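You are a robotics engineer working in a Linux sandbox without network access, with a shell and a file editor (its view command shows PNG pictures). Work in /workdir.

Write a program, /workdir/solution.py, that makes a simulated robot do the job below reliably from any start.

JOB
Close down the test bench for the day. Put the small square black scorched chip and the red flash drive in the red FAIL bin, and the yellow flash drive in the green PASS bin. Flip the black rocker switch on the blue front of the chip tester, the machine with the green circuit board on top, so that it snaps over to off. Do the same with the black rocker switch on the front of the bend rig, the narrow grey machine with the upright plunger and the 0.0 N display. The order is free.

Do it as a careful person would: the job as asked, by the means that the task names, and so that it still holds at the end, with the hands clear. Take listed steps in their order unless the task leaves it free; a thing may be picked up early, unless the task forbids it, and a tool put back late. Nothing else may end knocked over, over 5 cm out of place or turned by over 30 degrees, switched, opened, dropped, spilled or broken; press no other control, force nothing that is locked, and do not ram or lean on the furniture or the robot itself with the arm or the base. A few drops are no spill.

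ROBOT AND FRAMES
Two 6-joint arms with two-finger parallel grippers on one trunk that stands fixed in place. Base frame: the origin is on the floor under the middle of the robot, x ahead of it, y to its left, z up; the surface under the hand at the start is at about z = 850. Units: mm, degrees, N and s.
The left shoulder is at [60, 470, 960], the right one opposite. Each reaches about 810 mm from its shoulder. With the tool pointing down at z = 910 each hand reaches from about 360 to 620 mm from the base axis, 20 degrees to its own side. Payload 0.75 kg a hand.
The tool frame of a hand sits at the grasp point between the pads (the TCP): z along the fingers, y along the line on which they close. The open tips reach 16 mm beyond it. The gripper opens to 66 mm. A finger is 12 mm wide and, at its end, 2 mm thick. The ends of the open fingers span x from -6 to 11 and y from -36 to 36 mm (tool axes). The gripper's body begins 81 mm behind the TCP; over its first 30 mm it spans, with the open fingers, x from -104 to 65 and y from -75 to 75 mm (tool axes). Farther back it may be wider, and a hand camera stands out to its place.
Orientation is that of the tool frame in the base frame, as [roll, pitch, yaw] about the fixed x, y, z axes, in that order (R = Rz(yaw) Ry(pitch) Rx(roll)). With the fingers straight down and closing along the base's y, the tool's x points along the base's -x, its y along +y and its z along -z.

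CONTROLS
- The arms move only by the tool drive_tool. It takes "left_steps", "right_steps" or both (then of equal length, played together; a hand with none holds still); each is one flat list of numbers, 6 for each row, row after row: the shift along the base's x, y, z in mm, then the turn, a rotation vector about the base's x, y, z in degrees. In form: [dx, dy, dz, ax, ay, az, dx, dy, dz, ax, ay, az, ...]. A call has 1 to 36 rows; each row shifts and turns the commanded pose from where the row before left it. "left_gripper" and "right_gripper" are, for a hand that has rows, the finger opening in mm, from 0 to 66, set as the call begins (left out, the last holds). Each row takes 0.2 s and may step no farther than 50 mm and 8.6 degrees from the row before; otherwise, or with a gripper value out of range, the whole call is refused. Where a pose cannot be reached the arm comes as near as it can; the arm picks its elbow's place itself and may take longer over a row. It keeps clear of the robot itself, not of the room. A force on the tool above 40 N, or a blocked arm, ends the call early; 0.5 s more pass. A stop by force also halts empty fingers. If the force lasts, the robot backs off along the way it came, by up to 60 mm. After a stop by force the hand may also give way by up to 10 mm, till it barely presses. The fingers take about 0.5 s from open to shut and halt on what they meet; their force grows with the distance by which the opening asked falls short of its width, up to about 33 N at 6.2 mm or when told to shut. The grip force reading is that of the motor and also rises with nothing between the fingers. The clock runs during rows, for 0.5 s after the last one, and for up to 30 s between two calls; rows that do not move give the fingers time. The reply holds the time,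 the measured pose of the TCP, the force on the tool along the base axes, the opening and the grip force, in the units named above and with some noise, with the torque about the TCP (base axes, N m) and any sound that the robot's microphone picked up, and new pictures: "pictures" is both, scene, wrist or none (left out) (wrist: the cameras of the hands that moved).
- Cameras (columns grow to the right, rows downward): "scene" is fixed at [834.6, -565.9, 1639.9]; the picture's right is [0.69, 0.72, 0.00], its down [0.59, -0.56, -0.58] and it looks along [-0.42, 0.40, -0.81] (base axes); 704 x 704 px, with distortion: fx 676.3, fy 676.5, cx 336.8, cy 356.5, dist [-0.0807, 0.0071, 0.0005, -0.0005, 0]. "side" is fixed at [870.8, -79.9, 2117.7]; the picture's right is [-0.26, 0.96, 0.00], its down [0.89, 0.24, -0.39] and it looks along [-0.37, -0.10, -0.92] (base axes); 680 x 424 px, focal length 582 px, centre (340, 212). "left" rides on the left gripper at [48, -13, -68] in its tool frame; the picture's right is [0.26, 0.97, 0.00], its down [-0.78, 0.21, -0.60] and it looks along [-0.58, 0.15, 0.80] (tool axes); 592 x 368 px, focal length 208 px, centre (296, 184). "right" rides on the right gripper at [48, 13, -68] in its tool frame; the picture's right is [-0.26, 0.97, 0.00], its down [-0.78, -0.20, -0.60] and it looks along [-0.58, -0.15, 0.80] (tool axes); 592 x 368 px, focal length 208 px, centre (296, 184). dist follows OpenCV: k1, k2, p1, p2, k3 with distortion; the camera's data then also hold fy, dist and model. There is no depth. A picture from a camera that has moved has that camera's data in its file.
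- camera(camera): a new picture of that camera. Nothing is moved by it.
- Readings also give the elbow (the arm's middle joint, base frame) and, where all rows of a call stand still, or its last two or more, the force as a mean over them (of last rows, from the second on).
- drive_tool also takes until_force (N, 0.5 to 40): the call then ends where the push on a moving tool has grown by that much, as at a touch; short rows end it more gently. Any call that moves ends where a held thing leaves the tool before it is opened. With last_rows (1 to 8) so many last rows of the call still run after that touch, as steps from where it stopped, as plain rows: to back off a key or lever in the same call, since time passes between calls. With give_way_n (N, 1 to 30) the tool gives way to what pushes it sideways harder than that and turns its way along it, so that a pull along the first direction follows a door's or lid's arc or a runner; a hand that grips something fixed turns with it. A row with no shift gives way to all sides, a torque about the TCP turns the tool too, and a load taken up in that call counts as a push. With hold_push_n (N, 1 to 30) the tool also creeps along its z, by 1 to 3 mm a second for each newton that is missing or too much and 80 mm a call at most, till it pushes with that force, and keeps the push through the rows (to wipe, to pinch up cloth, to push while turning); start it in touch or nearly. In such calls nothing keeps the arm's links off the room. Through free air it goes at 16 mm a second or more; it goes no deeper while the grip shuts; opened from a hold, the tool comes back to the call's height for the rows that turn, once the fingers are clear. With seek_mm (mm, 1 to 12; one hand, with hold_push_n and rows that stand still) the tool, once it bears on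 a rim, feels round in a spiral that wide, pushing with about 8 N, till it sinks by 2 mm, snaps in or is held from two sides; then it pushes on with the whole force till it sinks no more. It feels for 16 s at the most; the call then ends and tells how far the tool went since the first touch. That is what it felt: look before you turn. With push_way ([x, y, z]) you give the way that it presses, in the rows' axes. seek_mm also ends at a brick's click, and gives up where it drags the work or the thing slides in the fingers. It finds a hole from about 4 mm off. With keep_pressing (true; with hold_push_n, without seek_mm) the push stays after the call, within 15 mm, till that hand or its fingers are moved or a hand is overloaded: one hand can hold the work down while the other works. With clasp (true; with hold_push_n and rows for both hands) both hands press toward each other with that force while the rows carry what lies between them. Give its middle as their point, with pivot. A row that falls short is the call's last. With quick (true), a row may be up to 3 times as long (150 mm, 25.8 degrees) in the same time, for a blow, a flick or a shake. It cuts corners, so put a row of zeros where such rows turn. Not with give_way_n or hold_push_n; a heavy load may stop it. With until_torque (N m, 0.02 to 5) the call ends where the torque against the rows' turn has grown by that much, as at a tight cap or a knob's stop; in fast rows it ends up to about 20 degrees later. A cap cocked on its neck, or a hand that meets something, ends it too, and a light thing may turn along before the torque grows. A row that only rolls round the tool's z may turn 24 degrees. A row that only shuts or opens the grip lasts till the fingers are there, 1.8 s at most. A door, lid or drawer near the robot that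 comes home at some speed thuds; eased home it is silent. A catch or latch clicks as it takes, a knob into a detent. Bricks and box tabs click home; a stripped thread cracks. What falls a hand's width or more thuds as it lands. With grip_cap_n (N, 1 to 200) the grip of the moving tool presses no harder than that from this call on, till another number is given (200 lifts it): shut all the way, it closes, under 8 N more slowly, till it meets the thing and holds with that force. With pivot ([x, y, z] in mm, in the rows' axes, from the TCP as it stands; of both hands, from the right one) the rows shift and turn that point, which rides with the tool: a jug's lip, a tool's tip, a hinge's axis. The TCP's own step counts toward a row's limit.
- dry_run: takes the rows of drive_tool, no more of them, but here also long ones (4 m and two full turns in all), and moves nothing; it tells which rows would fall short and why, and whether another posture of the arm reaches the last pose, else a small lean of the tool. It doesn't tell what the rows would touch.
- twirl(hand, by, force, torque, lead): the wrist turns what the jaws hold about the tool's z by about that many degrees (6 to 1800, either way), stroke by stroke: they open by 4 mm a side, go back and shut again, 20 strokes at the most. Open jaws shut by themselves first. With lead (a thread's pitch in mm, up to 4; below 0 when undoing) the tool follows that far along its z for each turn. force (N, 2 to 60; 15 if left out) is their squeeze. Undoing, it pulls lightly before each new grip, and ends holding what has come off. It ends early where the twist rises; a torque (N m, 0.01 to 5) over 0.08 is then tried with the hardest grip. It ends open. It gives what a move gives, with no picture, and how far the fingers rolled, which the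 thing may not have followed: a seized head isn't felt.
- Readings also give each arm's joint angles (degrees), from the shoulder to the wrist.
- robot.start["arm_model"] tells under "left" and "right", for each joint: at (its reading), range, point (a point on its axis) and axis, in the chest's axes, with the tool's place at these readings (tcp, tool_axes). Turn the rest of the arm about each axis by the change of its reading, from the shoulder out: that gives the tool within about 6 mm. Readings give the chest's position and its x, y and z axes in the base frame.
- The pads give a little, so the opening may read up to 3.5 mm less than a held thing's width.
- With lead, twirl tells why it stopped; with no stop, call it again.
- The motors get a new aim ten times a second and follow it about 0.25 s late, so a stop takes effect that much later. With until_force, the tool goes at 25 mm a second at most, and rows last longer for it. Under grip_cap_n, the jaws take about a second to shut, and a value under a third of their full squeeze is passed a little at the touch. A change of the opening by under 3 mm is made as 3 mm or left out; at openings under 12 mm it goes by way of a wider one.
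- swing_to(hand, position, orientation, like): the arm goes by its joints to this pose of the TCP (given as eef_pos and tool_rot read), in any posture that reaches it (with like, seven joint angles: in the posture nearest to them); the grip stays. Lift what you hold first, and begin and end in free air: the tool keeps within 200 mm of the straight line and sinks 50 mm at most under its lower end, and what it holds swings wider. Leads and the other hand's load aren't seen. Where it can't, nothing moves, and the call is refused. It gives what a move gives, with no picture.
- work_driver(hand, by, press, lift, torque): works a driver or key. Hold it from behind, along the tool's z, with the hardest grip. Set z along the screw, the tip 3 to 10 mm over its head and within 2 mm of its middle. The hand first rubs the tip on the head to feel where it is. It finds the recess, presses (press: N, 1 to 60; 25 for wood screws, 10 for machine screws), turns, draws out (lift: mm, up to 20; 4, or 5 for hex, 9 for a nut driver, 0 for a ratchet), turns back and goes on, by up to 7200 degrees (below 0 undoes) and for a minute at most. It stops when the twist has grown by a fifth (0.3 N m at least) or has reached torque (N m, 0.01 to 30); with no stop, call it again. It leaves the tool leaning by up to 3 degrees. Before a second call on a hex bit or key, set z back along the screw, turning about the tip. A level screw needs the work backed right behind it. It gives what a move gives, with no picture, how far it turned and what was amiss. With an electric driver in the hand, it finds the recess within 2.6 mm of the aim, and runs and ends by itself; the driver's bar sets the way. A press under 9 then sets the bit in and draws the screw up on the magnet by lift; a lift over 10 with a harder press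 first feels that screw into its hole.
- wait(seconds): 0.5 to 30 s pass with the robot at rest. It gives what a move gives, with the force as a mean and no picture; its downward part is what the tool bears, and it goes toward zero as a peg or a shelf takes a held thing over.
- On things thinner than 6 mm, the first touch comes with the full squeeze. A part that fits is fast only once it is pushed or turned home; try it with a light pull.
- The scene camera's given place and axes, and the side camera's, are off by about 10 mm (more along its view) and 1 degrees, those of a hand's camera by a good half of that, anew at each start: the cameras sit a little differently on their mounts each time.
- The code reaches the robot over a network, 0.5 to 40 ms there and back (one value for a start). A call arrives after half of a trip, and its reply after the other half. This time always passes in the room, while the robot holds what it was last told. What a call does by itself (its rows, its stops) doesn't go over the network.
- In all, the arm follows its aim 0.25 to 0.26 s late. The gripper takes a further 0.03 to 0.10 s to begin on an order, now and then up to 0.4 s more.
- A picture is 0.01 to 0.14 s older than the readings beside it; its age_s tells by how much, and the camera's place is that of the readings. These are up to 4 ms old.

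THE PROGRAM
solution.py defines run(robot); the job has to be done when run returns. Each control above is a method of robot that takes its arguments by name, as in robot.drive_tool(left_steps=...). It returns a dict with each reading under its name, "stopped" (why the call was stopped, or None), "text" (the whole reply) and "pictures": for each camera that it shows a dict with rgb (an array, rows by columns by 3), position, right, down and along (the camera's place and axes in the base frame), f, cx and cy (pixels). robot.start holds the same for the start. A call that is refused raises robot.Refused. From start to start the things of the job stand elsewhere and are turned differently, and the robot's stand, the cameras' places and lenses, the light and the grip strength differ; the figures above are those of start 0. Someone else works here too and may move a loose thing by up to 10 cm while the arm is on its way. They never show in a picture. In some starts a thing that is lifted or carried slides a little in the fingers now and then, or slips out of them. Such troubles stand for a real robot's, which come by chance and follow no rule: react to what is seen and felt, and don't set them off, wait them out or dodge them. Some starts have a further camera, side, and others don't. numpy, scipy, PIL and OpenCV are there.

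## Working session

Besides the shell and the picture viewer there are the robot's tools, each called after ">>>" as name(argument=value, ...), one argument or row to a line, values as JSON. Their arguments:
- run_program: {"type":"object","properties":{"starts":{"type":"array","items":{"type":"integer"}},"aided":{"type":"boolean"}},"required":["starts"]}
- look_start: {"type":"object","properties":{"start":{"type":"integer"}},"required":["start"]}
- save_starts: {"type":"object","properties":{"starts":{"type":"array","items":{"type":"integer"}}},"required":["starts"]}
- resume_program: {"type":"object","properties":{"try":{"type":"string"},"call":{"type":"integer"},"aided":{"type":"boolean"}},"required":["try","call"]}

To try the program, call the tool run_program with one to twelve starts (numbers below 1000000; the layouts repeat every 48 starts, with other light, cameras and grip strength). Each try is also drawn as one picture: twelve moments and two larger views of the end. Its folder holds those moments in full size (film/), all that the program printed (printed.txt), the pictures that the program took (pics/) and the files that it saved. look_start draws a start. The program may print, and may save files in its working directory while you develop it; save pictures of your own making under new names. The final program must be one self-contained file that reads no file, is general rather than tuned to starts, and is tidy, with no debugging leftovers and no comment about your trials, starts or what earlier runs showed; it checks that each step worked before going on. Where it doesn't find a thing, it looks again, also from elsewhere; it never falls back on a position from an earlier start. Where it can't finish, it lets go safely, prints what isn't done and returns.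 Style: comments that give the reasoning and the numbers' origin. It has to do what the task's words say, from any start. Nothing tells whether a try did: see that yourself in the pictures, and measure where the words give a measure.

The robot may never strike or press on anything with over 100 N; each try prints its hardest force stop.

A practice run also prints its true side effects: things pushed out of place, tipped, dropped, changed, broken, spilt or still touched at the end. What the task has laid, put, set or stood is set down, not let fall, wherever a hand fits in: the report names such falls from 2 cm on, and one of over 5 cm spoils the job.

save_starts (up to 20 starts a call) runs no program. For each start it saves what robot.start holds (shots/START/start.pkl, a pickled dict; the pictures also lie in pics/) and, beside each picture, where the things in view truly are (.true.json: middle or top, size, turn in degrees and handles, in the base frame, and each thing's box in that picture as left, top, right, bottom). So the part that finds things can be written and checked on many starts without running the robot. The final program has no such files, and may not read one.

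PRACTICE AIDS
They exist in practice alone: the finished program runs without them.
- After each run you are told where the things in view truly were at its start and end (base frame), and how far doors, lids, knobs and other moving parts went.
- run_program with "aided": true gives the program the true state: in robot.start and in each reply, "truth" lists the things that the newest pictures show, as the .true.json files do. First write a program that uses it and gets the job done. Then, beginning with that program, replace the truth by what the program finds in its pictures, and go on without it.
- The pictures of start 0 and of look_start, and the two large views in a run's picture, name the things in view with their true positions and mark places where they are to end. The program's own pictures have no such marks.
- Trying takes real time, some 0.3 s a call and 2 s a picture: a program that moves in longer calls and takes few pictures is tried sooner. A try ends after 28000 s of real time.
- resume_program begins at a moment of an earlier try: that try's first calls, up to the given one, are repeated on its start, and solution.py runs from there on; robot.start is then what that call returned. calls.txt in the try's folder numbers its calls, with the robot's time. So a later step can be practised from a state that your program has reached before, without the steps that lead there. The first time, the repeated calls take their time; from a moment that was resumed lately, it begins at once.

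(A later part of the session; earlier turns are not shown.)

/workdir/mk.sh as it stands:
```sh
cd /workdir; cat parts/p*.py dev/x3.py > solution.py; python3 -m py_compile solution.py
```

```bash
cd /workdir && cat parts/p5_plan.py; cat dev/x3.py; cat dev/dg.sh
```

```text
# ---------------------------------------------------------------- choosing poses

TRAVEL_LEVEL = BENCH + 80.0  # the bins' rims, the 2 cm that an arm may sag, and 1 cm to spare
ENOUGH_ROOM = 6.0  # about twice what the calibrated hand is off


def lines(*corners):
    """Points at most 1 cm apart along a chain of corners, so that no bin wall fits between."""
    corners = np.array(corners, float)
    return np.vstack([np.linspace(a, b, int(np.linalg.norm(b - a) / 10) + 2)
                      for a, b in zip(corners, corners[1:])])


def rectangle(x0, x1, y, z):
    return lines((x0, -y, z), (x1, -y, z), (x1, y, z), (x0, y, z), (x0, -y, z))


FINGER = np.vstack([lines((-27, 6, -49), (-3, 1, 16), (8, 1, 16), (29, 6, -49)),
                    lines((-24, 30, -55), (-22, 35, -42), (-17, 23, -31), (-3, 3, 16),
                          (8, 3, 16), (17, 23, -31), (22, 35, -42), (24, 30, -55))])
# Within the given outline of the body: the finger rails, the block on the outer side, and the
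# hand camera on its stalk on the inner side.
BODY = np.vstack([rectangle(-35, 35, 75, -81), rectangle(-104, 65, 23, -81),
                  rectangle(-104, 65, 23, -135), rectangle(40, 56, 24, -62),
                  rectangle(40, 65, 24, -75)])


def within_reach(side, pose):
    """Whether the joints get there with room to correct, and with the wrist clearly bent.

    A straight wrist lines up both roll joints, and the hand then strays from its path.
    """
    if not 200 < stretch(side, pose) < STRETCHED - 6:
        return False
    q = inverse(side, pose)
    return q[1] < 68 and 15 < q[4] < 120 and abs(q[5]) < 150


def raised(side, pose, height):
    """A pose lifted by `height`, mostly back along the fingers, which keeps their aim in view,
    and drawn in as far as it takes not to stretch the arm more."""
    fingers = pose[1][:, 2]
    inward = -rot_z(bearing(pose[0] - HAND * fingers - SHOULDER[side]))[:, 0]
    p = pose[0] + height * (0.3 * UP + 0.7 * fingers / min(fingers[2], -0.5))
    for _ in range(60):
        if stretch(side, (p, pose[1])) <= max(stretch(side, pose), STRETCHED - 20):
            break
        p = p + 2 * inward
    return p, pose[1]


def between(a, b, share):
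    """A pose on the straight line between two with the same orientation."""
    return a[0] + share * (b[0] - a[0]), a[1]


NO_LOAD = np.zeros((0, 3))


def half_size(kind):
    """Half the length and width of a thing; a drive's plug may be at either end."""
    return np.array(kind.size[:2]) / 2 + [12 * (kind in (RED_DRIVE, YELLOW_DRIVE)), 0]


@dataclass
class Room:
    """What a hand has to keep off: loose things, the machines' fronts and the bench."""
    things: list
    panels: list

    def clearance(self, pose, opening, load=NO_LOAD):
        """Least distance from the hand, and the points `load` that it holds, to any of them."""
        cloud = np.vstack([BODY, *on_fingers(FINGER, opening), load]) @ pose[1].T + pose[0]
        gaps = [cloud[:len(BODY), 2] - BENCH - 8]  # tweezers and boards lie about, up to 8 mm high
        for thing in self.things:
            aside = np.max(np.abs(in_frame_of(thing, cloud)) - half_size(thing.kind), axis=1)
            if thing.kind in BINS:
                aside = np.abs(aside + 1.5) - 1.5  # hollow, with 3 mm walls
            above = cloud[:, 2] - thing.floor - thing.kind.size[2]
            # What lies in a bin may be touched, if the alternative is to graze the bin's wall.
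            gaps.append(np.hypot(np.maximum(aside, 0), np.maximum(above, 0))
                        + 10 * (thing.floor == BIN_FLOOR))
        for panel in self.panels:
            # The tester's dial stands out by 22 mm; all that is higher is set back.
            ahead = (panel.place - cloud) @ rot_z(panel.yaw)[:, 0]
            gaps.append(ahead - np.where(cloud[:, 2] < BENCH + 90, 22, 0))
        return min(gap.min() for gap in gaps)


@dataclass
class Plan:
    """A pose down at the work, and the one at travel level from which it is reached."""
    cost: float
    pose: tuple
    above: tuple
    opening: float

    def gap(self, room, load=NO_LOAD):
        """The tightest place on the way down; one that is too tight ends the search."""
        gap = np.inf
        for share in (0, 0.25, 0.5, 0.75):
            if gap > ENOUGH_ROOM / 2:
                pose = between(self.pose, self.above, share)
                gap = min(gap, room.clearance(pose, self.opening, load))
        return gap


def best_plan(side, room, hands, spots, load=NO_LOAD):
    """The cheapest pair of a hand (cost, orientation, opening) and a spot (cost, x, y, z) that
    fits, with the fingertips over the spot and the lowest point at its height; or None.

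    A stretched arm is hard to steer, and a tight fit leaves nothing for errors: both cost extra.
    """
    spots, choices = np.array(spots), []
    for cost, R, opening in hands:
        fingers = on_fingers(FINGER, opening).reshape(-1, 3)
        # A leaning finger stands on one corner of its end, and that is where it grips.
        tips = R @ (TIP + [4 * np.clip(-4 * R[2, 0], -1, 1), 0, 0])
        places = spots[:, 1:] - [tips[0], tips[1], np.min(np.vstack([fingers, load]) @ R[2])]
        far = np.linalg.norm(places - HAND * R[:, 2] - SHOULDER[side], axis=1)
        costs = cost + spots[:, 0] + 0.8 * np.maximum(far - 565, 0)
        choices += [(c, p, R, opening) for c, p, d in zip(costs, places, far) if d < STRETCHED - 6]
    best = None
    for cost, p, R, opening in sorted(choices, key=lambda choice: choice[0])[:4000]:
        if best and cost >= best.cost:
            break
        if room.clearance((p, R), opening, load) < ENOUGH_ROOM or not within_reach(side, (p, R)):
            continue
        low = p[2] + np.min(np.vstack([TIP, load]) @ R[2])
        plan = Plan(cost, (p, R), raised(side, (p, R), TRAVEL_LEVEL - low), opening)
        gap = plan.gap(room, load)
        plan.cost += 4 * max(18 - gap, 0) + abs(inverse(side, plan.pose)[5]) / 12
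        if gap > ENOUGH_ROOM and within_reach(side, plan.above):
            best = plan if best is None or plan.cost < best.cost else best
    return best


def clutter(thing, yaw, opening):
    """Share of the bench beside a thing, where the fingertips come down, that is not bare."""
    if thing.view is None or thing.floor != BENCH:
        return 0.0
    strip = level_grid((-9, thing.kind.size[1] / 2 + 5), (9.1, opening / 2 + 8), 2.0, 0.0)
    strips = np.array([strip, strip * [1, -1, 1]]) @ rot_z(yaw).T
    return 1 - mat_share(thing.view, strips + np.r_[thing.place, BENCH])


def plan_grasp(side, room, thing):
    """Pinch a thing across its width, with both fingertips down on what it lies on.

    The hand may lean about the line on which the fingers close. Last resorts for reach and room
    are to meet the thing askew, which the fingers straighten out, and, for the thicker drives,
    to lean a little sideways.
    """
    hands = []
    turns = range(0, 360, 90 if thing.kind is CHIP else 180)
    sideways = (0,) if thing.kind is CHIP else (0, -7, 7)
    for quarter, skew, spare in product(turns, (0, -12, 12, -24, 24), (24, 12)):
        yaw, opening = thing.yaw + quarter + skew, thing.kind.size[1] + spare + abs(skew) / 3
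        cost = 2 * abs(skew) + 2 * (24 - spare) + 150 * clutter(thing, yaw, opening)
        for lean, roll in product(range(-30, 51, 5), sideways):
            R = turn(roll * rot_z(yaw)[:, 0]) @ tool_turn(yaw, lean)
            hands.append((cost + lean ** 2 / 30 + 3 * abs(roll), R, opening))
    return best_plan(side, room, hands, [(0, *thing.place, thing.floor)])


def ways_out(room, thing):
    """Shifts that give a thing more room, the best first: in a bin to its middle, and on the
    bench over bare mat, away from the other things and rather toward the robot."""
    for other in room.things:
        if other.kind in BINS and beyond_outline(other, thing.place) < 0:
            return [other.place + x * rot_z(other.yaw)[:2, 0] - thing.place for x in (0, 25, -25)]
    outline = rectangle(*half_size(thing.kind)[[0, 0, 1]] * [-1, 1, 1], 0) @ rot_z(thing.yaw).T
    choices = []
    for way, length in product(range(0, 360, 30), (35, 60)):
        shift = length * rot_z(way)[:2, 0]
        path = [outline + np.r_[thing.place + share * shift, BENCH] for share in (0, 0.3, 0.6, 1)]
        gaps = [min([beyond_outline(other, points).min() for other in room.things], default=40)
                for points in path]
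        if min(gaps[1:]) >= min(gaps[0], 3) and mat_share(thing.view, path[-1]) > 0.7:
            choices.append((max(40 - gaps[-1], 0) + shift[0] / 6 + length / 5, *shift))
    return [np.array(choice[1:]) for choice in sorted(choices)[:4]]


def plan_slide(side, room, thing, shift):
    """Stand the shut fingertips on a thing, with room for them before and after the shift.

    The hand leans the way it is going, off the wall that the thing lies at. The pose is 1 cm
    high, as a drive may stand on its side; the rest is felt.
    """
    way, shoulder = bearing(shift), bearing(thing.place - SHOULDER[side][:2])
    hands = [(lean + abs(off) / 10, tool_turn(shoulder + yaw, -lean, way + off), 0) for
             yaw, lean, off in product(range(-90, 91, 15), (0, 8, 16, 24), (0, -45, 45))]
    spots = [(2 * ahead, *(thing.place + ahead * rot_z(way)[:2, 0]),
              thing.floor + thing.kind.size[2] + 10 * (thing.kind is not CHIP)) for ahead in (0, 6)]
    after = [replace(other, place=other.place - shift) for other in room.things]
    return best_plan(side, Room(room.things + after, room.panels), hands, spots)


@dataclass
class Load:
    """A thing in the hand: its outline, and the way that was up, both in the tool frame."""
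    kind: Kind
    outline: np.ndarray
    up: np.ndarray
    width: float

    @classmethod
    def of(cls, thing, pose):
        x, y = half_size(thing.kind)
        flat = rectangle(-x, x, y, 0) @ rot_z(bearing(pose[1][:, 1]) + 90).T
        outline = (flat + np.r_[thing.place, thing.floor] - pose[0]) @ pose[1]
        return cls(thing.kind, outline, UP @ pose[1], thing.kind.size[1])

    def lying(self, pose, floor):
        """Where the thing is to be expected when it is let go at this pose."""
        middle = pose[0] + pose[1] @ (self.outline.min(0) + self.outline.max(0)) / 2
        return Found(self.kind, middle[:2], bearing(pose[1][:, 1]) + 90, 0.0, floor)


def plan_release(side, room, spots, load):
    """Set a load down, about level, on one of the spots, with room to open the fingers.

    It is let go 3 mm short: rubber fingertips that bear on a light bin drag it as they open.
    """
    toward = bearing(np.array(spots[0][1:]) - SHOULDER[side])
    hands = []
    for yaw, lean, roll in product(range(-90, 91, 15), range(0, 46, 5), (0, -15, 15)):
        R = turn(roll * rot_z(toward + yaw)[:, 0]) @ tool_turn(toward + yaw, lean)
        tilt = np.degrees(np.arccos(min(R[2] @ load.up, 1)))
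        if tilt < 32:
            hands.append((lean / 3 + tilt ** 2 / 15, R, load.width + 9))
    return best_plan(side, room, hands, np.add(spots, [0, 0, 0, 3]), load.outline)


def spots_in(box, kind):
    """Places in a bin, the middle preferred; the chip leaves that free for the drive."""
    middle = 36 if kind is CHIP else 0
    return sorted((abs(abs(x) - middle) / (1 if abs(x) < middle else 6) + abs(y) / 3,
                   *(np.r_[box.place, BIN_FLOOR] + rot_z(box.yaw) @ [x, y, 0]))
                  for x, y in product(range(-60, 61, 12), (0, -14, 14, -28, 28)))


def viewpoint(side, room, target, height=300.0, yaw=0.0, lean=0.0, toward=0.0, aim=17.0, aside=0.0):
    """A pose whose camera is `height` over the bench and looks at `target`; or None.

    As the camera sees them, the fingertips lie 28 degrees off the tool's z; `aim` is that angle
    for the target, and `aside` puts it to one side. Yaw and the way of the lean count from the
    arm's own direction. For far targets the hand stays back and leans out more.
    """
    way = bearing(target - SHOULDER[side])
    for more in range(0, 61, 5):
        R = rot_z(way) @ rot_y(-more) @ tool_turn(yaw, lean, toward)
        ray = R @ turn([aside, 0, 0]) @ rot_y(-aim)[:, 2]
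        if ray[2] < -0.25:
            pose = target + ray * (BENCH + height - target[2]) / ray[2] - R @ [48, 0, -68], R
            if (within_reach(side, pose) and stretch(side, pose) < 570
                    and inverse(side, pose)[4] > 25 and room.clearance(pose, OPEN) > 30):
                return pose
    return None


NOSE = np.array([-3.0, 0.0, 16.0])  # the edge of the shut fingertips that leads in a push
PRESS_HEIGHT = 10.0  # above the pivot: the rocker's upper half, 15 mm high, is its off side
APPROACH = ((110, 60), (75, 35), (48, 16), (30, 5), (18, 0))  # the nose's way in: back, and up


@dataclass
class Press:
    """How the hand stands to a rocker: its greatest lean, and its turn off the arm's line."""
    side: str
    lean: float
    swing: float
    cost: float = 0.0

    def way(self, panel):
        return rot_z(bearing(panel.place - SHOULDER[self.side]) + self.swing)[:, 0]

    def nose(self, panel, back, up):
        """At the very end of its reach, the arm aims 5 mm toward the rocker's nearer edge."""
        away, along = panel.place - SHOULDER[self.side], rot_z(panel.yaw)[:, 1]
        aside = np.interp(np.hypot(*away[:2]), (785, 800), (0, 5)) * np.sign(away @ along)
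        return panel.place - aside * along - back * self.way(panel) + (PRESS_HEIGHT + up) * UP

    def pose(self, panel, back, up):
        """The hand is as level as a clearly bent wrist allows, so it lies flatter as the arm
        reaches out. Near full stretch, the shoulder's stop at 70 degrees leaves less bend."""
        nose = self.nose(panel, back, up)
        bend = np.interp(np.hypot(*(nose - SHOULDER[self.side])[:2]), (760, 785, 803), (24, 15, 7))
        for lean in np.arange(self.lean, 20, -0.5):
            R = tool_turn(bearing(self.way(panel)), lean)
            if inverse(self.side, (nose - R @ NOSE, R))[4] >= bend:
                break
        return nose - R @ NOSE, R


def plan_press(side, things, panel):
    """The way to a rocker that keeps the hand camera, which hangs underneath, off the bins."""
    plans = []
    for lean, swing in product((74, 55, 51, 48, 45), (0, -10, 10, -20, 20)):
        plan = Press(side, lean, swing)
        poses = [plan.pose(panel, *stage) for stage in APPROACH + ((3, 0),)]
        gap = min(Room(things, []).clearance(pose, 0) for pose in poses)
        plan.cost = (abs(swing) / 2 + (74 - lean) / 10 + 4 * max(15 - gap, 0)
                     + np.interp(stretch(side, poses[-1]), (560, 602, 606, 700), (0, 20, 99, 999)))
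        plans.append(plan)
    return min(plans, key=lambda plan: plan.cost)


# ---- dev helpers
import pickle, builtins, traceback, time
np.set_printoptions(precision=1,suppress=True,linewidth=200)
LOG=[]
def dbg(*a):
    with open('dbg.txt','a') as f: builtins.print(len(LOG)-1,*a,file=f)
def print(*a):
    builtins.print(*a); dbg('>>>',*a)
class Spy:
    def __init__(s,r): s.r=r; s.start=r.start; s.Refused=r.Refused; LOG.append(('start',{},r.start))
    def __getattr__(s,n):
        def f(**k):
            o=getattr(s.r,n)(**k); LOG.append((n,k,o))
            if o.get('stopped') or o.get('heard'): dbg('!!!',o.get('stopped'),o.get('heard'))
            return o
        return f
_run=run; JOBS=[]
_init=Job.__init__
def _i(self,r): _init(self,r); JOBS.append(self)
Job.__init__=_i
def run(robot):
    try: _run(Spy(robot))
    finally:
        dbg('clock',LOG[-1][2].get('clock'),'cpu',time.process_time())
        for n,k,o in LOG:
            for p in (o.get('pictures') or {}).values(): p['rgb']=cv2.imencode('.jpg',np.asarray(p['rgb']),[1,98,cv2.IMWRITE_JPEG_SAMPLING_FACTOR,cv2.IMWRITE_JPEG_SAMPLING_FACTOR_444])[1]
        pickle.dump((LOG,{a.side:(a.joint_error,a.mount) for a in JOBS[0].arms}),open('log.pkl','wb'))
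#!/bin/sh
# dg.sh RUN FROM TO [exclude-regex]
sed -E 's/np\.float64\(([^)]*)\)/\1/g; s/([0-9]\.[0-9]{2})[0-9]+/\1/g; s/array//g; s/ +/ /g; s/flash drive/fd/; s/scorched //' /workdir/runs/$1/dbg.txt | awk -v a=$2 -v b=$3 '$1>=a && $1<=b' | grep -Ev "${4:-zzzz}" | cut -c1-170
```

```bash
cd /workdir && sed -n 1,290p parts/p6_job.py
```

```text
# ---------------------------------------------------------------- the job

KINDS = (FAIL_BIN, PASS_BIN, CHIP, RED_DRIVE, YELLOW_DRIVE)
# The chip is the hardest to hold: it goes once there is more room, and while its bin is empty.
SORTING = ((YELLOW_DRIVE, PASS_BIN), (CHIP, FAIL_BIN), (RED_DRIVE, FAIL_BIN))
MOVED = 130.0  # a thing may be moved by 10 cm, and two cameras may disagree by 3 cm
NO_WAY, RELAY, NEW_ARM = 1e3, 60.0, 20.0  # costs, on the scale of the plans
# Camera height, yaw, lean and way of the lean for the calibration: each wrist joint swings wide.
SURVEY = ((300, 0, 10, 0), (245, 50, 5, 60), (240, -50, 10, -60), (190, 20, 30, 0),
          (260, -25, 25, -50), (280, -60, 0, 0), (300, 30, 20, 70), (200, 65, 10, 0))
# Views of one thing, the second from more nearly overhead; past a load, the camera looks aside.
LOOKS = ((300,), (220, 35, -15, 0))
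LOADED_LOOKS = ((300, 0, 0, 0, 17, 28), (300, 0, 0, 0, 17, -28))
ALL_OVER = np.array([(360, 50), (600, 100), (620, 380), (560, 680), (380, 650), (400, 330)])


class Job:
    """What is known about the bench, and the steps that act on it."""

    def __init__(self, robot):
        self.robot = robot
        self.arms = [Arm(robot, side) for side in SHOULDER]
        self.known = {}  # each kind of loose thing, where it was last seen or put
        self.trace = {}  # where each was last known for certain, even if it is missing since
        self.doubted = {kind: [] for kind in KINDS}  # places that a closer look ruled out
        self.wide = []  # the fixed cameras' pictures, till a hand moves again
        self.focus = np.array([550.0, 0.0])  # the middle of the work, once the chip is found
        self.relays = []  # which arm has put which thing down for the other one
        self.fallen = set()  # what has slipped from the fingers and not been set down since
        self.upset = set()  # what may no longer lie face up
        self.done = set()

    # ------------------------------------------------------------ getting about

    def room(self, arm, without=None):
        return Room([thing for kind, thing in self.known.items() if kind is not without],
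                    list(arm.panels.values()))

    def bins(self):
        return [self.known[kind] for kind in BINS if kind in self.known]

    def other(self, arm):
        return self.arms[arm is self.arms[0]]

    def nearest(self, place):
        """The arm to look at a place with; one that is at work already is worth 15 cm."""
        return min(self.arms, key=lambda arm: np.linalg.norm(place[:2] - SHOULDER[arm.side][:2])
                   - 150 * arm.calibrated)

    def check_load(self, arm):
        """A load has left the fingers if they have closed further than its width allows."""
        if arm.load and arm.reply["stopped"]:
            arm.drive([STILL] * 3)
        if arm.load and arm.reading.opening < arm.load.width / 2:
            kind, arm.load = arm.load.kind, None
            self.remember(Found(kind, arm.pose[0][:2], 0.0, 0.0))
            self.fallen.add(kind)
            self.upset.add(kind)
            raise Setback(f"the {kind.name} left the fingers")

    def go(self, arm, path, **options):
        stopped = arm.follow(path, **options)
        self.check_load(arm)
        if stopped:
            raise Setback(f"the {arm.side} arm was stopped")

    def rise(self, arm):
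        """Bring the fingertips and their load up to where they clear the bins."""
        for _ in range(3):
            p, R = arm.pose
            lowest = p[2] + np.min(np.vstack([TIP, arm.load.outline if arm.load else TIP]) @ R[2])
            if lowest > TRAVEL_LEVEL - 12:
                break
            arm.follow([raised(arm.side, (p, R), TRAVEL_LEVEL - lowest)], pace=15)
            self.check_load(arm)

    def travel(self, arm, goal, grip=None):
        """Through free air, with the other arm out of the way."""
        self.park(self.other(arm))
        self.move(arm, goal, grip)

    def move(self, arm, goal, grip=None):
        self.wide = []
        self.rise(arm)
        if min(self.room(arm).clearance(pose, OPEN) for pose in arm.sweep(goal)) < ENOUGH_ROOM:
            # The hand is 20 cm long across: turn it well away from the machines.
            self.go(arm, [raised(arm.side, (arm.pose[0] - [70, 0, 0], arm.pose[1]), 40)])
            self.go(arm, arm.sweep(raised(arm.side, (goal[0] - [70, 0, 0], goal[1]), 40)))
        self.go(arm, arm.sweep(goal), grip=grip)

    def park(self, arm):
        """Ahead of its shoulder and 20 cm up, a hand is clear of the work and of the view."""
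        rest = SHOULDER[arm.side] + [290, 0, 100], tool_turn(0)
        if arm.miss(rest) > 35:
            self.move(arm, rest)

    # ------------------------------------------------------------ looking

    def calibrate(self, arm):
        """Survey the bench toward the work, which also shows the machines behind it."""
        if arm.calibrated:
            return
        shoulder = SHOULDER[arm.side][:2]
        way = np.clip(bearing(self.focus - shoulder), -35, 35)  # further round lies no bench
        readings = []
        for reach, way in ((520, way), (430, way / 3)):
            centre = shoulder + reach * rot_z(way)[:2, 0]
            for look in SURVEY:
                pose = viewpoint(arm.side, self.room(arm), np.r_[centre, BENCH], *look)
                if pose is not None:
                    self.travel(arm, pose, OPEN)
                    arm.look()
                    readings.append(arm.reading)
            mount = fit_mount(readings, arm.mount)
            error, spots = fit_joint_errors(readings, mount or arm.mount, centre)
            dbg('cal', arm.side, len(readings), mount and mount[0], error, spots)
            if mount and spots > 80:
                break
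        # A fit that rests on a handful of spots is worse than none.
        arm.mount, arm.joint_error, arm.calibrated = mount or arm.mount, error * (spots > 30), True
        views = [arm.view(reading) for reading in readings]
        arm.mat = mat_colour(views)
        self.note_panels(arm, views)

    def note_panels(self, arm, views):
        for machine in (TESTER, RIG):
            if machine not in arm.panels:
                panel = find_panel(views, machine)
                dbg('panel', machine.name, panel.place, round(panel.yaw, 1), round(panel.score, 2))
                if panel.score > 0.67:  # the fronts score about 0.8, their neighbours below 0.6
                    arm.panels[machine] = panel

    def match(self, view, kind, near, radius, floor=BENCH, zones=None):
        """The best fit for a thing on one level. After a mishap it may lie any way up."""
        avoid = self.doubted[kind] if floor == BENCH else ()
        fits = [find_thing(view, kind, near, radius, floor, zones, avoid)]
        for zones in kind.overturned if kind in self.upset and fits[0].score < SURE else ():
            fit = find_thing(view, kind, near, radius, floor, zones, avoid)
            fits.append(replace(fit, score=0.9 * fit.score))  # a plainer pattern says less
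        return max(fits, key=lambda fit: fit.score)

    def spot(self, view, kind, near=None, radius=0.0):
        """The best fit for a thing, on the bench or in a bin."""
        fits = [self.match(view, kind, near, radius)]
        for box in self.bins() if kind not in BINS else ():
            if near is None or beyond_outline(box, near) < radius:
                zones = LABEL_ON_RED if (kind, box.kind) == (RED_DRIVE, FAIL_BIN) else None
                place, reach = (near, radius) if 0 < radius < 80 else (box.place, 80)
                fit = self.match(view, kind, place, reach, BIN_FLOOR, zones)
                if shows_floor(view, box, fit.place):
                    fit.within = box.kind if box.view is view else None
                    fits = [f for f in fits if beyond_outline(box, f.place) > 0] + [fit]
        return max(fits, key=lambda fit: fit.score)

    def remember(self, thing):
        self.known[thing.kind], self.trace[thing.kind] = thing, thing.place

    def take_stock(self, view, wanted=None):
        """Renew the place of all that a view shows well, the bins first. A small thing counts
        as moved only if it is the one that the view was taken for."""
        for kind in [kind for kind in KINDS if kind in self.known]:
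            radius = MOVED if kind is wanted or kind in BINS else 40
            fit = self.spot(view, kind, self.known[kind].place, radius)
            if fit.score >= SURE or kind is wanted: dbg('   see', kind.name, fit.place, round(fit.yaw), round(fit.score, 2), fit.within and fit.within.name)
            if fit.score >= (SURE if kind in self.trace else CERTAIN):
                self.remember(fit)

    def inspect(self, arm, kind):
        """Measure a thing, and what is round it, from above with the arm that is going to act."""
        self.calibrate(arm)
        last = self.known[kind]
        for look in LOADED_LOOKS if arm.load else LOOKS:
            pose = viewpoint(arm.side, self.room(arm), np.r_[last.place, BENCH], *look)
            if pose is not None:
                self.travel(arm, pose, None if arm.load else OPEN)
                self.take_stock(arm.look(), kind)
                if self.known[kind] is not last:
                    return self.known[kind]
        del self.known[kind]
        if last.view:
            self.doubted[kind].append(last.place)
        raise Setback(f"the {kind.name} is not where it was thought to be")

    def wide_views(self):
        if not self.wide:
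            for arm in self.arms:
                self.park(arm)
            names = [name for name in ("scene", "side") if name in self.robot.start["pictures"]]
            self.wide = [View(self.robot.camera(camera=name)["pictures"][name]) for name in names]
        return self.wide

    def hand_views(self, near):
        """Pictures from the hands: all round a place, or without one, of all that they reach."""
        for arm in self.arms if near is None else [self.nearest(near)]:
            places = (ALL_OVER * [1, np.sign(SHOULDER[arm.side][1])] if near is None
                      else near + [[0, 80], [80, 0], [0, -80], [-80, 0]])
            for place in places:
                pose = viewpoint(arm.side, self.room(arm), np.r_[place, BENCH])
                if pose is not None:
                    self.travel(arm, pose, None if arm.load else OPEN)
                    yield arm.look()

    def locate(self, kind):
        """Where a thing is; a missing one is searched near its trace, then all over the bench."""
        if kind in self.known:
            return self.known[kind]
        near, fits = self.trace.get(kind), []
        for view in self.wide_views():
            self.take_stock(view)
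            fits.append(self.spot(view, kind, near, MOVED))
        if max(fit.score for fit in fits) < PLAUSIBLE or len(self.doubted[kind]) > 1:
            for view in self.hand_views(near):
                fits.append(self.spot(view, kind, near, MOVED))
                if fits[-1].score >= CERTAIN:
                    break
        best = max(fits, key=lambda fit: fit.score)
        dbg('locate', kind.name, [(f.place, round(f.score, 2)) for f in fits])
        if best.score < PLAUSIBLE:
            self.doubted[kind] = []  # give the places that were ruled out a second chance
            self.trace.pop(kind, None)
            raise Setback(f"the {kind.name} is not to be seen")
        self.known[kind] = best
        if best.score >= CERTAIN:
            self.remember(best)
        return best

    # ------------------------------------------------------------ sorting

    def grasp_plan(self, arm, thing):
        return plan_grasp(arm.side, self.room(arm, thing.kind), thing)

    def bin_plan(self, arm, load, box):
        return plan_release(arm.side, self.room(arm, load.kind), spots_in(box, load.kind), load)

    def relay_cost(self, arm, kind, box):
        """What it takes to pass a thing on by way of the bench, for the other arm to bin it."""
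        other, upright = self.other(arm), (np.array([0, 0, BENCH + TIP[2]]), tool_turn(0, 10))
        plan = self.bin_plan(other, Load.of(Found(kind, np.zeros(2), 0, 1), upright), box)
        again = self.relays.count((arm, kind))  # or it could go back and forth for ever
        return (plan.cost + RELAY * (1 + 3 * again) + NEW_ARM * (not other.calibrated)
                if plan else NO_WAY)

    def choose_arm(self, thing, box):
        """The arm that is to pick a thing up, and whether it then has to pass it on."""
        choices = []
        for arm in self.arms:
            grasp = self.grasp_plan(arm, thing)
            if grasp:
                plan = self.bin_plan(arm, Load.of(thing, grasp.pose), box)
                ways = (plan.cost if plan else NO_WAY), self.relay_cost(arm, thing.kind, box)
                dbg('choice', arm.side, grasp.cost, ways)
                choices.append((grasp.cost + min(ways) + NEW_ARM * (not arm.calibrated), arm,
                                ways[1] < ways[0]))
        # A rough place may only seem out of reach: let the nearest arm measure it.
        return min(choices, key=lambda c: c[0])[1:] if choices else (self.nearest(thing.place), False)

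    def draw_clear(self, arm, thing):
        """Slide a thing that no pinch gets at to where one does, with the fingertips on top."""
        room = self.room(arm, thing.kind)
        for shift in ways_out(room, thing):
            moved = replace(thing, place=thing.place + shift, view=None)
            plan = self.grasp_plan(arm, moved) and plan_slide(arm.side, room, thing, shift)
            if plan:
                dbg('slide', shift, plan.cost, plan.pose[0], inverse(arm.side, plan.pose))
                self.travel(arm, plan.above, 0)
                arm.settle(plan.above, 3)
                for share in (0.45, 0.18):
                    self.go(arm, [between(plan.pose, plan.above, share)], pace=12)
                dbg('landed', arm.land(plan.pose, touch=True))
                p, R = arm.pose
                arm.follow([(p + np.r_[shift, 0], R)], pace=4, hold_push_n=3, push_way=[0, 0, -1])
                dbg('slid', arm.pose[0] - p, arm.reply[arm.side + '_wrist_force'])
                self.go(arm, [raised(arm.side, arm.pose, 45)], pace=12)
                self.upset.add(thing.kind)
                self.remember(replace(moved, within=None))
                return

    def pick(self, arm, thing):
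        """Go down in stages, looking at each, since the thing may be moved at any time."""
        kind, plan = thing.kind, self.grasp_plan(arm, thing)
        if plan is None:
            if self.grasp_plan(self.other(arm), thing) is None:
                self.draw_clear(arm, thing)
            raise Setback(f"the {arm.side} hand had no room to take the {kind.name}")
        dbg('grasp', plan.cost, plan.pose[0], plan.opening, inverse(arm.side, plan.pose))
        self.travel(arm, plan.above, plan.opening)
        arm.settle(plan.above, 4)
        shift = np.zeros(3)
```

```bash
cd /workdir && sed -n 290,570p parts/p6_job.py
```

```text
        shift = np.zeros(3)
        for share in (1, 0.45, 0.18, 0):
            p, R = between(plan.pose, plan.above, share)
            if share == 0:
                height = arm.land((p + shift, R), touch=True)
                dbg('landed', height)
                if height > 10:
                    raise Setback(f"something is in the way beside the {kind.name}")
                arm.ground = height
            elif share < 1:
                self.go(arm, [(p + shift, R)], pace=12)
            view = arm.look()
            fit = self.spot(view, kind, thing.place + shift[:2], 25)
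            dbg('  close', share, fit.place - thing.place, round(fit.yaw - thing.yaw), round(fit.score, 2), arm.pose[0] - p - shift)
            # Along a low line of sight, a few mm of error in height look like a large shift.
            off, sight = np.r_[fit.place - thing.place, 0], np.r_[fit.place, fit.floor] - view.camera[0]
            off -= sight * (off @ sight) / (sight @ sight)
            shift[:2] = off[:2]
            if fit.score < PLAUSIBLE or np.linalg.norm(off) > 11:
                raise Setback(f"the {kind.name} has moved")
        arm.set_grip(0)
        # The pads give by up to 3.5 mm; any other width is not the thing, or not squarely.
        dbg('width', arm.reading.opening)
        widths = kind.size[1:2] if kind is CHIP else kind.size[1:]  # a drive may lie on its side
        if not any(-5 < arm.reading.opening - width < 4 for width in widths):
            arm.set_grip(plan.opening)
            self.upset.add(kind)
            raise Setback(f"the fingers missed the {kind.name}")
        arm.load = replace(Load.of(fit, arm.pose), width=arm.reading.opening)
        del self.known[kind]
        self.rise(arm)

    def set_down(self, arm, plan, floor, is_clear):
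        """Lower the load, with a look at each stage, and let go of it."""
        dbg('release', plan.cost, plan.pose[0], inverse(arm.side, plan.pose))
        self.travel(arm, plan.above)
        for share in (1, 0.5):
            if share < 1:
                self.go(arm, [between(plan.pose, plan.above, share)], pace=18)
            if not is_clear(arm.look()):
                raise Setback(f"the place for the {arm.load.kind.name} has changed")
        self.go(arm, [between(plan.pose, plan.above, 0.2)], pace=12)
        height = arm.land((plan.pose[0] + arm.ground * UP, plan.pose[1]), touch=False)
        dbg('landed', height)
        self.check_load(arm)
        if height > 15:
            raise Setback(f"the {arm.load.kind.name} does not get down")
        self.remember(arm.load.lying(arm.pose, floor))
        self.fallen.discard(arm.load.kind)
        arm.load = None
        arm.set_grip(plan.opening)
        self.go(arm, [between(plan.pose, plan.above, 0.5), plan.above], pace=15)

    def put_on_bench(self, arm, taker):
        """Set the load on bare mat, where the arm `taker` can easily pick it up again."""
        views, room = self.wide_views(), self.room(arm)
        patch = level_grid((-55, -55), (56, 56), 5.0, 0.0)
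        spots, choices = [], []
        for spot in level_grid((270, -600), (560, 601), 20.0, BENCH).reshape(-1, 3):
            far = max(np.linalg.norm(spot - SHOULDER[a.side]) for a in (arm, taker))
            gap = min([beyond_outline(thing, spot) for thing in room.things], default=100)
            bare = max(mat_share(view, spot + patch, unseen=0) for view in views)
            spots.append((max(far - 540, 380 - far, 0) / 2 + max(90 - gap, 0) + 300 * (1 - bare),
                          *spot))
        for spot in sorted(spots)[:36:3]:
            if choices and min(cost for cost, _, _ in choices) < spot[0] + 30:
                break
            plan = plan_release(arm.side, room, [spot], arm.load)
            grasp = plan and self.grasp_plan(taker, arm.load.lying(plan.pose, BENCH))
            if grasp:
                choices.append((plan.cost + grasp.cost, plan, spot[1:] + 0.6 * patch))
        if not choices:
            raise Setback(f"there is no free place for the {arm.load.kind.name}")
        _, plan, around = min(choices, key=lambda choice: choice[0])
        self.set_down(arm, plan, BENCH, lambda view: mat_share(view, around) > 0.8)

    def advance(self, kind, bin_kind):
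        """Bring a thing one step nearer to its bin; true once it has been seen lying in it."""
        box = self.locate(bin_kind)
        arm = next((arm for arm in self.arms if arm.load), None)
        if arm is None:
            thing = self.locate(kind)
            if thing.within is not bin_kind and beyond_outline(box, thing.place) < 0:
                thing = self.inspect(self.nearest(box.place), kind)
            if thing.within is bin_kind:
                return True
            arm, passing_on = self.choose_arm(thing, self.known[bin_kind])
            if not passing_on:
                self.inspect(arm, bin_kind)
            self.pick(arm, self.inspect(arm, kind))
        elif self.bin_plan(arm, arm.load, box):
            self.inspect(arm, bin_kind)
        box = self.known[bin_kind]
        plan, relay = self.bin_plan(arm, arm.load, box), self.relay_cost(arm, kind, box)
        if plan and plan.cost <= relay:
            if box.view.hand != arm.side:
                return False
            self.set_down(arm, plan, BIN_FLOOR, lambda view: bin_is_there(view, box))
        else:
            # If neither arm can bin it as it is held, a new grip from a better angle may do.
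            self.put_on_bench(arm, self.other(arm) if relay < NO_WAY else arm)
            self.relays.append((arm, kind))
        return False

    def sort(self, kind, bin_kind):
        self.done.discard(kind)
        for _ in range(10):
            try:
                if self.advance(kind, bin_kind):
                    self.done.add(kind)
                    return
            except Setback as setback:
                print(f"Setback: {setback}.")
        self.empty_hands()

    def check_bins(self):
        """Someone else works here too: see that all is still where it was put, and have another
        go at what is not. A chip that the red drive has come to lie on can't be seen again."""
        covered = ({CHIP, RED_DRIVE} <= self.done
                   and beyond_outline(self.known[RED_DRIVE], self.known[CHIP].place) < 25)
        steps = [step for step in SORTING if not (covered and step[0] is CHIP)]
        for kind in self.done.intersection(kind for kind, _ in steps):
            self.known[kind].within = None
        for step in steps:
            self.sort(*step)

    def empty_hands(self):
        for arm in self.arms * 3:
            try:
                if arm.load:
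                    self.put_on_bench(arm, arm)
            except Setback as setback:
                print(f"Setback: {setback}.")

    # ------------------------------------------------------------ switching off

    def find_front(self, arm, machine):
        """A machine's front as one arm measures it; if its survey missed it, it looks again."""
        self.calibrate(arm)
        outward, views = np.sign(SHOULDER[arm.side][1]), []
        for y in (0, 200, 400, 600):
            pose = viewpoint(arm.side, self.room(arm), np.array([700, y * outward, BENCH]),
                             height=220, lean=25, aim=30)
            if machine not in arm.panels and pose is not None:
                self.travel(arm, pose, OPEN)
                views.append(arm.look())
                self.note_panels(arm, views[-2:])
        return arm.panels.get(machine)

    def press_plan(self, machine):
        """The arm that gets at a machine's rocker best, and how."""
        things = list(self.known.values())
        arm = next((arm for arm in self.arms if machine in arm.panels), self.nearest(self.focus))
        panel = self.find_front(arm, machine) or self.find_front(self.other(arm), machine)
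        if panel:
            arm = min(self.arms, key=lambda arm: plan_press(arm.side, things, panel).cost
                      + NEW_ARM * (not arm.calibrated))
            panel = self.find_front(arm, machine)
        if not panel:
            raise Setback(f"the front of the {machine.name} has not been seen well")
        return arm, plan_press(arm.side, things, panel)

    def display(self, arm, machine):
        """How much lettering a machine's display shows, seen between the open fingers."""
        u0, u1, z0, z1 = machine.display
        middle = on_panel(arm.panels[machine], np.array((u0 + u1) / 2), np.array((z0 + z1) / 2))
        pose = viewpoint(arm.side, self.room(arm), middle, height=160, lean=25, aim=33)
        if pose is None:
            return None
        self.travel(arm, pose, OPEN)
        return lettering(arm.look(), arm.panels[machine])

    def aim(self, arm, plan, panel):
        """Bring the shut fingertips up to a rocker, measuring it again on the way."""
        self.travel(arm, plan.pose(panel, *APPROACH[0]), 50)
        for stage in APPROACH[1:3]:
            self.go(arm, [plan.pose(panel, *stage)], pace=12)
            seen = refine_panel([arm.look()], panel, 1.5, -62, yaw_too=False)
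            dbg('   refine', seen.place - panel.place, round(seen.score, 2), arm.pose[0] - plan.pose(panel, *stage)[0])
            if seen.score > SURE and np.linalg.norm(seen.place - panel.place) < 15:
                panel = seen
        arm.set_grip(0)
        for stage in APPROACH[3:]:
            arm.follow([plan.pose(panel, *stage)], pace=8)
            dbg('   stage', stage, arm.pose[0] - plan.pose(panel, *stage)[0], arm.reading.joints)
        return panel

    def push(self, arm, plan, panel, touch, lead):
        """Push toward the upper half of a rocker, and tell where the nose got to.

        The first push creeps. At this reach friction alone reads 20 to 35 N, so the stop at
        40 N may end it too soon; a later one then goes `lead` N past that touch in a single row.
        """
        way, target = plan.way(panel), plan.nose(panel, 0, 0)
        # The joints give by the square of their lever: about 2 N a mm with the wrist 16 cm over
        # the fingertips, 14 N a mm with the arm stretched out flat.
        give = (arm.pose[1][2, 2] * (HAND + TIP[2])) ** 2 / 60e3
        arm.clicked, arm.hardest, trailing = False, 0.0, 0.0
        for _ in range(25):
            nose = arm.pose[0] + arm.pose[1] @ NOSE
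            left = (target - nose) @ way
            steer = np.clip(target - nose - left * way, -1.5, 1.5) * (left > 10)
            dbg('   push', round(left, 1), target - nose - left * way, round(trailing, 1), arm.reply[arm.side + '_wrist_force'])
            step = 2 if touch is None else np.clip((touch - nose) @ way + 2 + lead * give, 2, 45)
            here, (p, R) = (plan.pose(panel, left - trailing - s, 0) for s in (0, step))
            stopped = arm.drive(rows_between(here, (p + steer, R), 48) + [STILL])
            ahead = (arm.pose[0] + arm.pose[1] @ NOSE - nose) @ way
            trailing = max(trailing + step - ahead, 0)
            if arm.clicked or stopped or touch is not None or trailing > 3 + 25 * give or left < -6:
                break
        dbg('   end', round(left - ahead, 1), 'step', round(step, 1), 'give', round(give, 2), arm.reply[arm.side + '_wrist_force'])
        return nose + max(ahead, 0) * way

    def press(self, arm, plan, machine, touch, lead):
        panel = arm.panels[machine]
        dbg('press', plan, np.hypot(*(panel.place - SHOULDER[arm.side])[:2]), lead)
        reached = self.push(arm, plan, self.aim(arm, plan, panel), touch, lead)
        # Drawing back lets the arm sag by 2 cm, so it goes up at the same time.
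        p, R = arm.pose
        arm.follow([(p - 20 * plan.way(panel) + 25 * UP, R), plan.pose(panel, 90, 70)], pace=12)
        return reached if touch is None or (reached - touch) @ plan.way(panel) > 0 else touch

    def switch_off(self, machine):
        """Press, and go by the display going dark; by the click if the display can't be read."""
        lit, touch, lead = None, None, 0
        for _ in range(8):
            try:
                arm, plan = self.press_plan(machine)
                lit = lit or self.display(arm, machine)
                touch = self.press(arm, plan, machine, touch, lead)
                now = self.display(arm, machine)
                dbg('display', lit, now, arm.clicked)
                if now < lit / 2 if now is not None and lit and lit > 0.035 else arm.clicked:
                    self.done.add(machine)
                    return
                # A switch takes 25 N at most. If more has not done it, feel for it afresh.
                touch, lead = (touch, lead + 8) if arm.hardest < 72 and lead < 32 else (None, 0)
            except Setback as setback:
                print(f"Setback: {setback}.")

    # ------------------------------------------------------------ the whole of it

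    def work(self):
        for kind in KINDS:
            try:
                self.locate(kind)
            except Setback as setback:
                print(f"Setback: {setback}.")
        if CHIP in self.known:
            self.focus = self.known[CHIP].place - [0, 40]  # the boards lie to its right
        for kind, bin_kind in SORTING:
            self.sort(kind, bin_kind)
        for machine in (TESTER, RIG):
            self.switch_off(machine)
        self.check_bins()
        for arm in self.arms:
            self.park(arm)

    def report(self):
        open_steps = [f"the {kind.name} is not seen in the {box.name}" for kind, box in SORTING
                      if kind not in self.done]
        open_steps += [f"the {machine.name} is not seen to be off" for machine in (TESTER, RIG)
                       if machine not in self.done]
        open_steps += [f"the {kind.name} fell into its bin instead of being set down"
                       for kind in self.fallen & self.done]
        print("Not done: " + "; ".join(open_steps) + "." if open_steps else "The bench is closed down.")


def run(robot):
    job = Job(robot)
    try:
        job.work()
    except (Setback, robot.Refused) as trouble:
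        print(f"Stopped early: {trouble}.")
        job.empty_hands()
    job.report()
```

```bash
cd /workdir && sh mk.sh && tail -5 solution.py
```

```text
    finally:
        dbg('clock',LOG[-1][2].get('clock'),'cpu',time.process_time())
        for n,k,o in LOG:
            for p in (o.get('pictures') or {}).values(): p['rgb']=cv2.imencode('.jpg',np.asarray(p['rgb']),[1,98,cv2.IMWRITE_JPEG_SAMPLING_FACTOR,cv2.IMWRITE_JPEG_SAMPLING_FACTOR_444])[1]
        pickle.dump((LOG,{a.side:(a.joint_error,a.mount) for a in JOBS[0].arms}),open('log.pkl','wb'))
```

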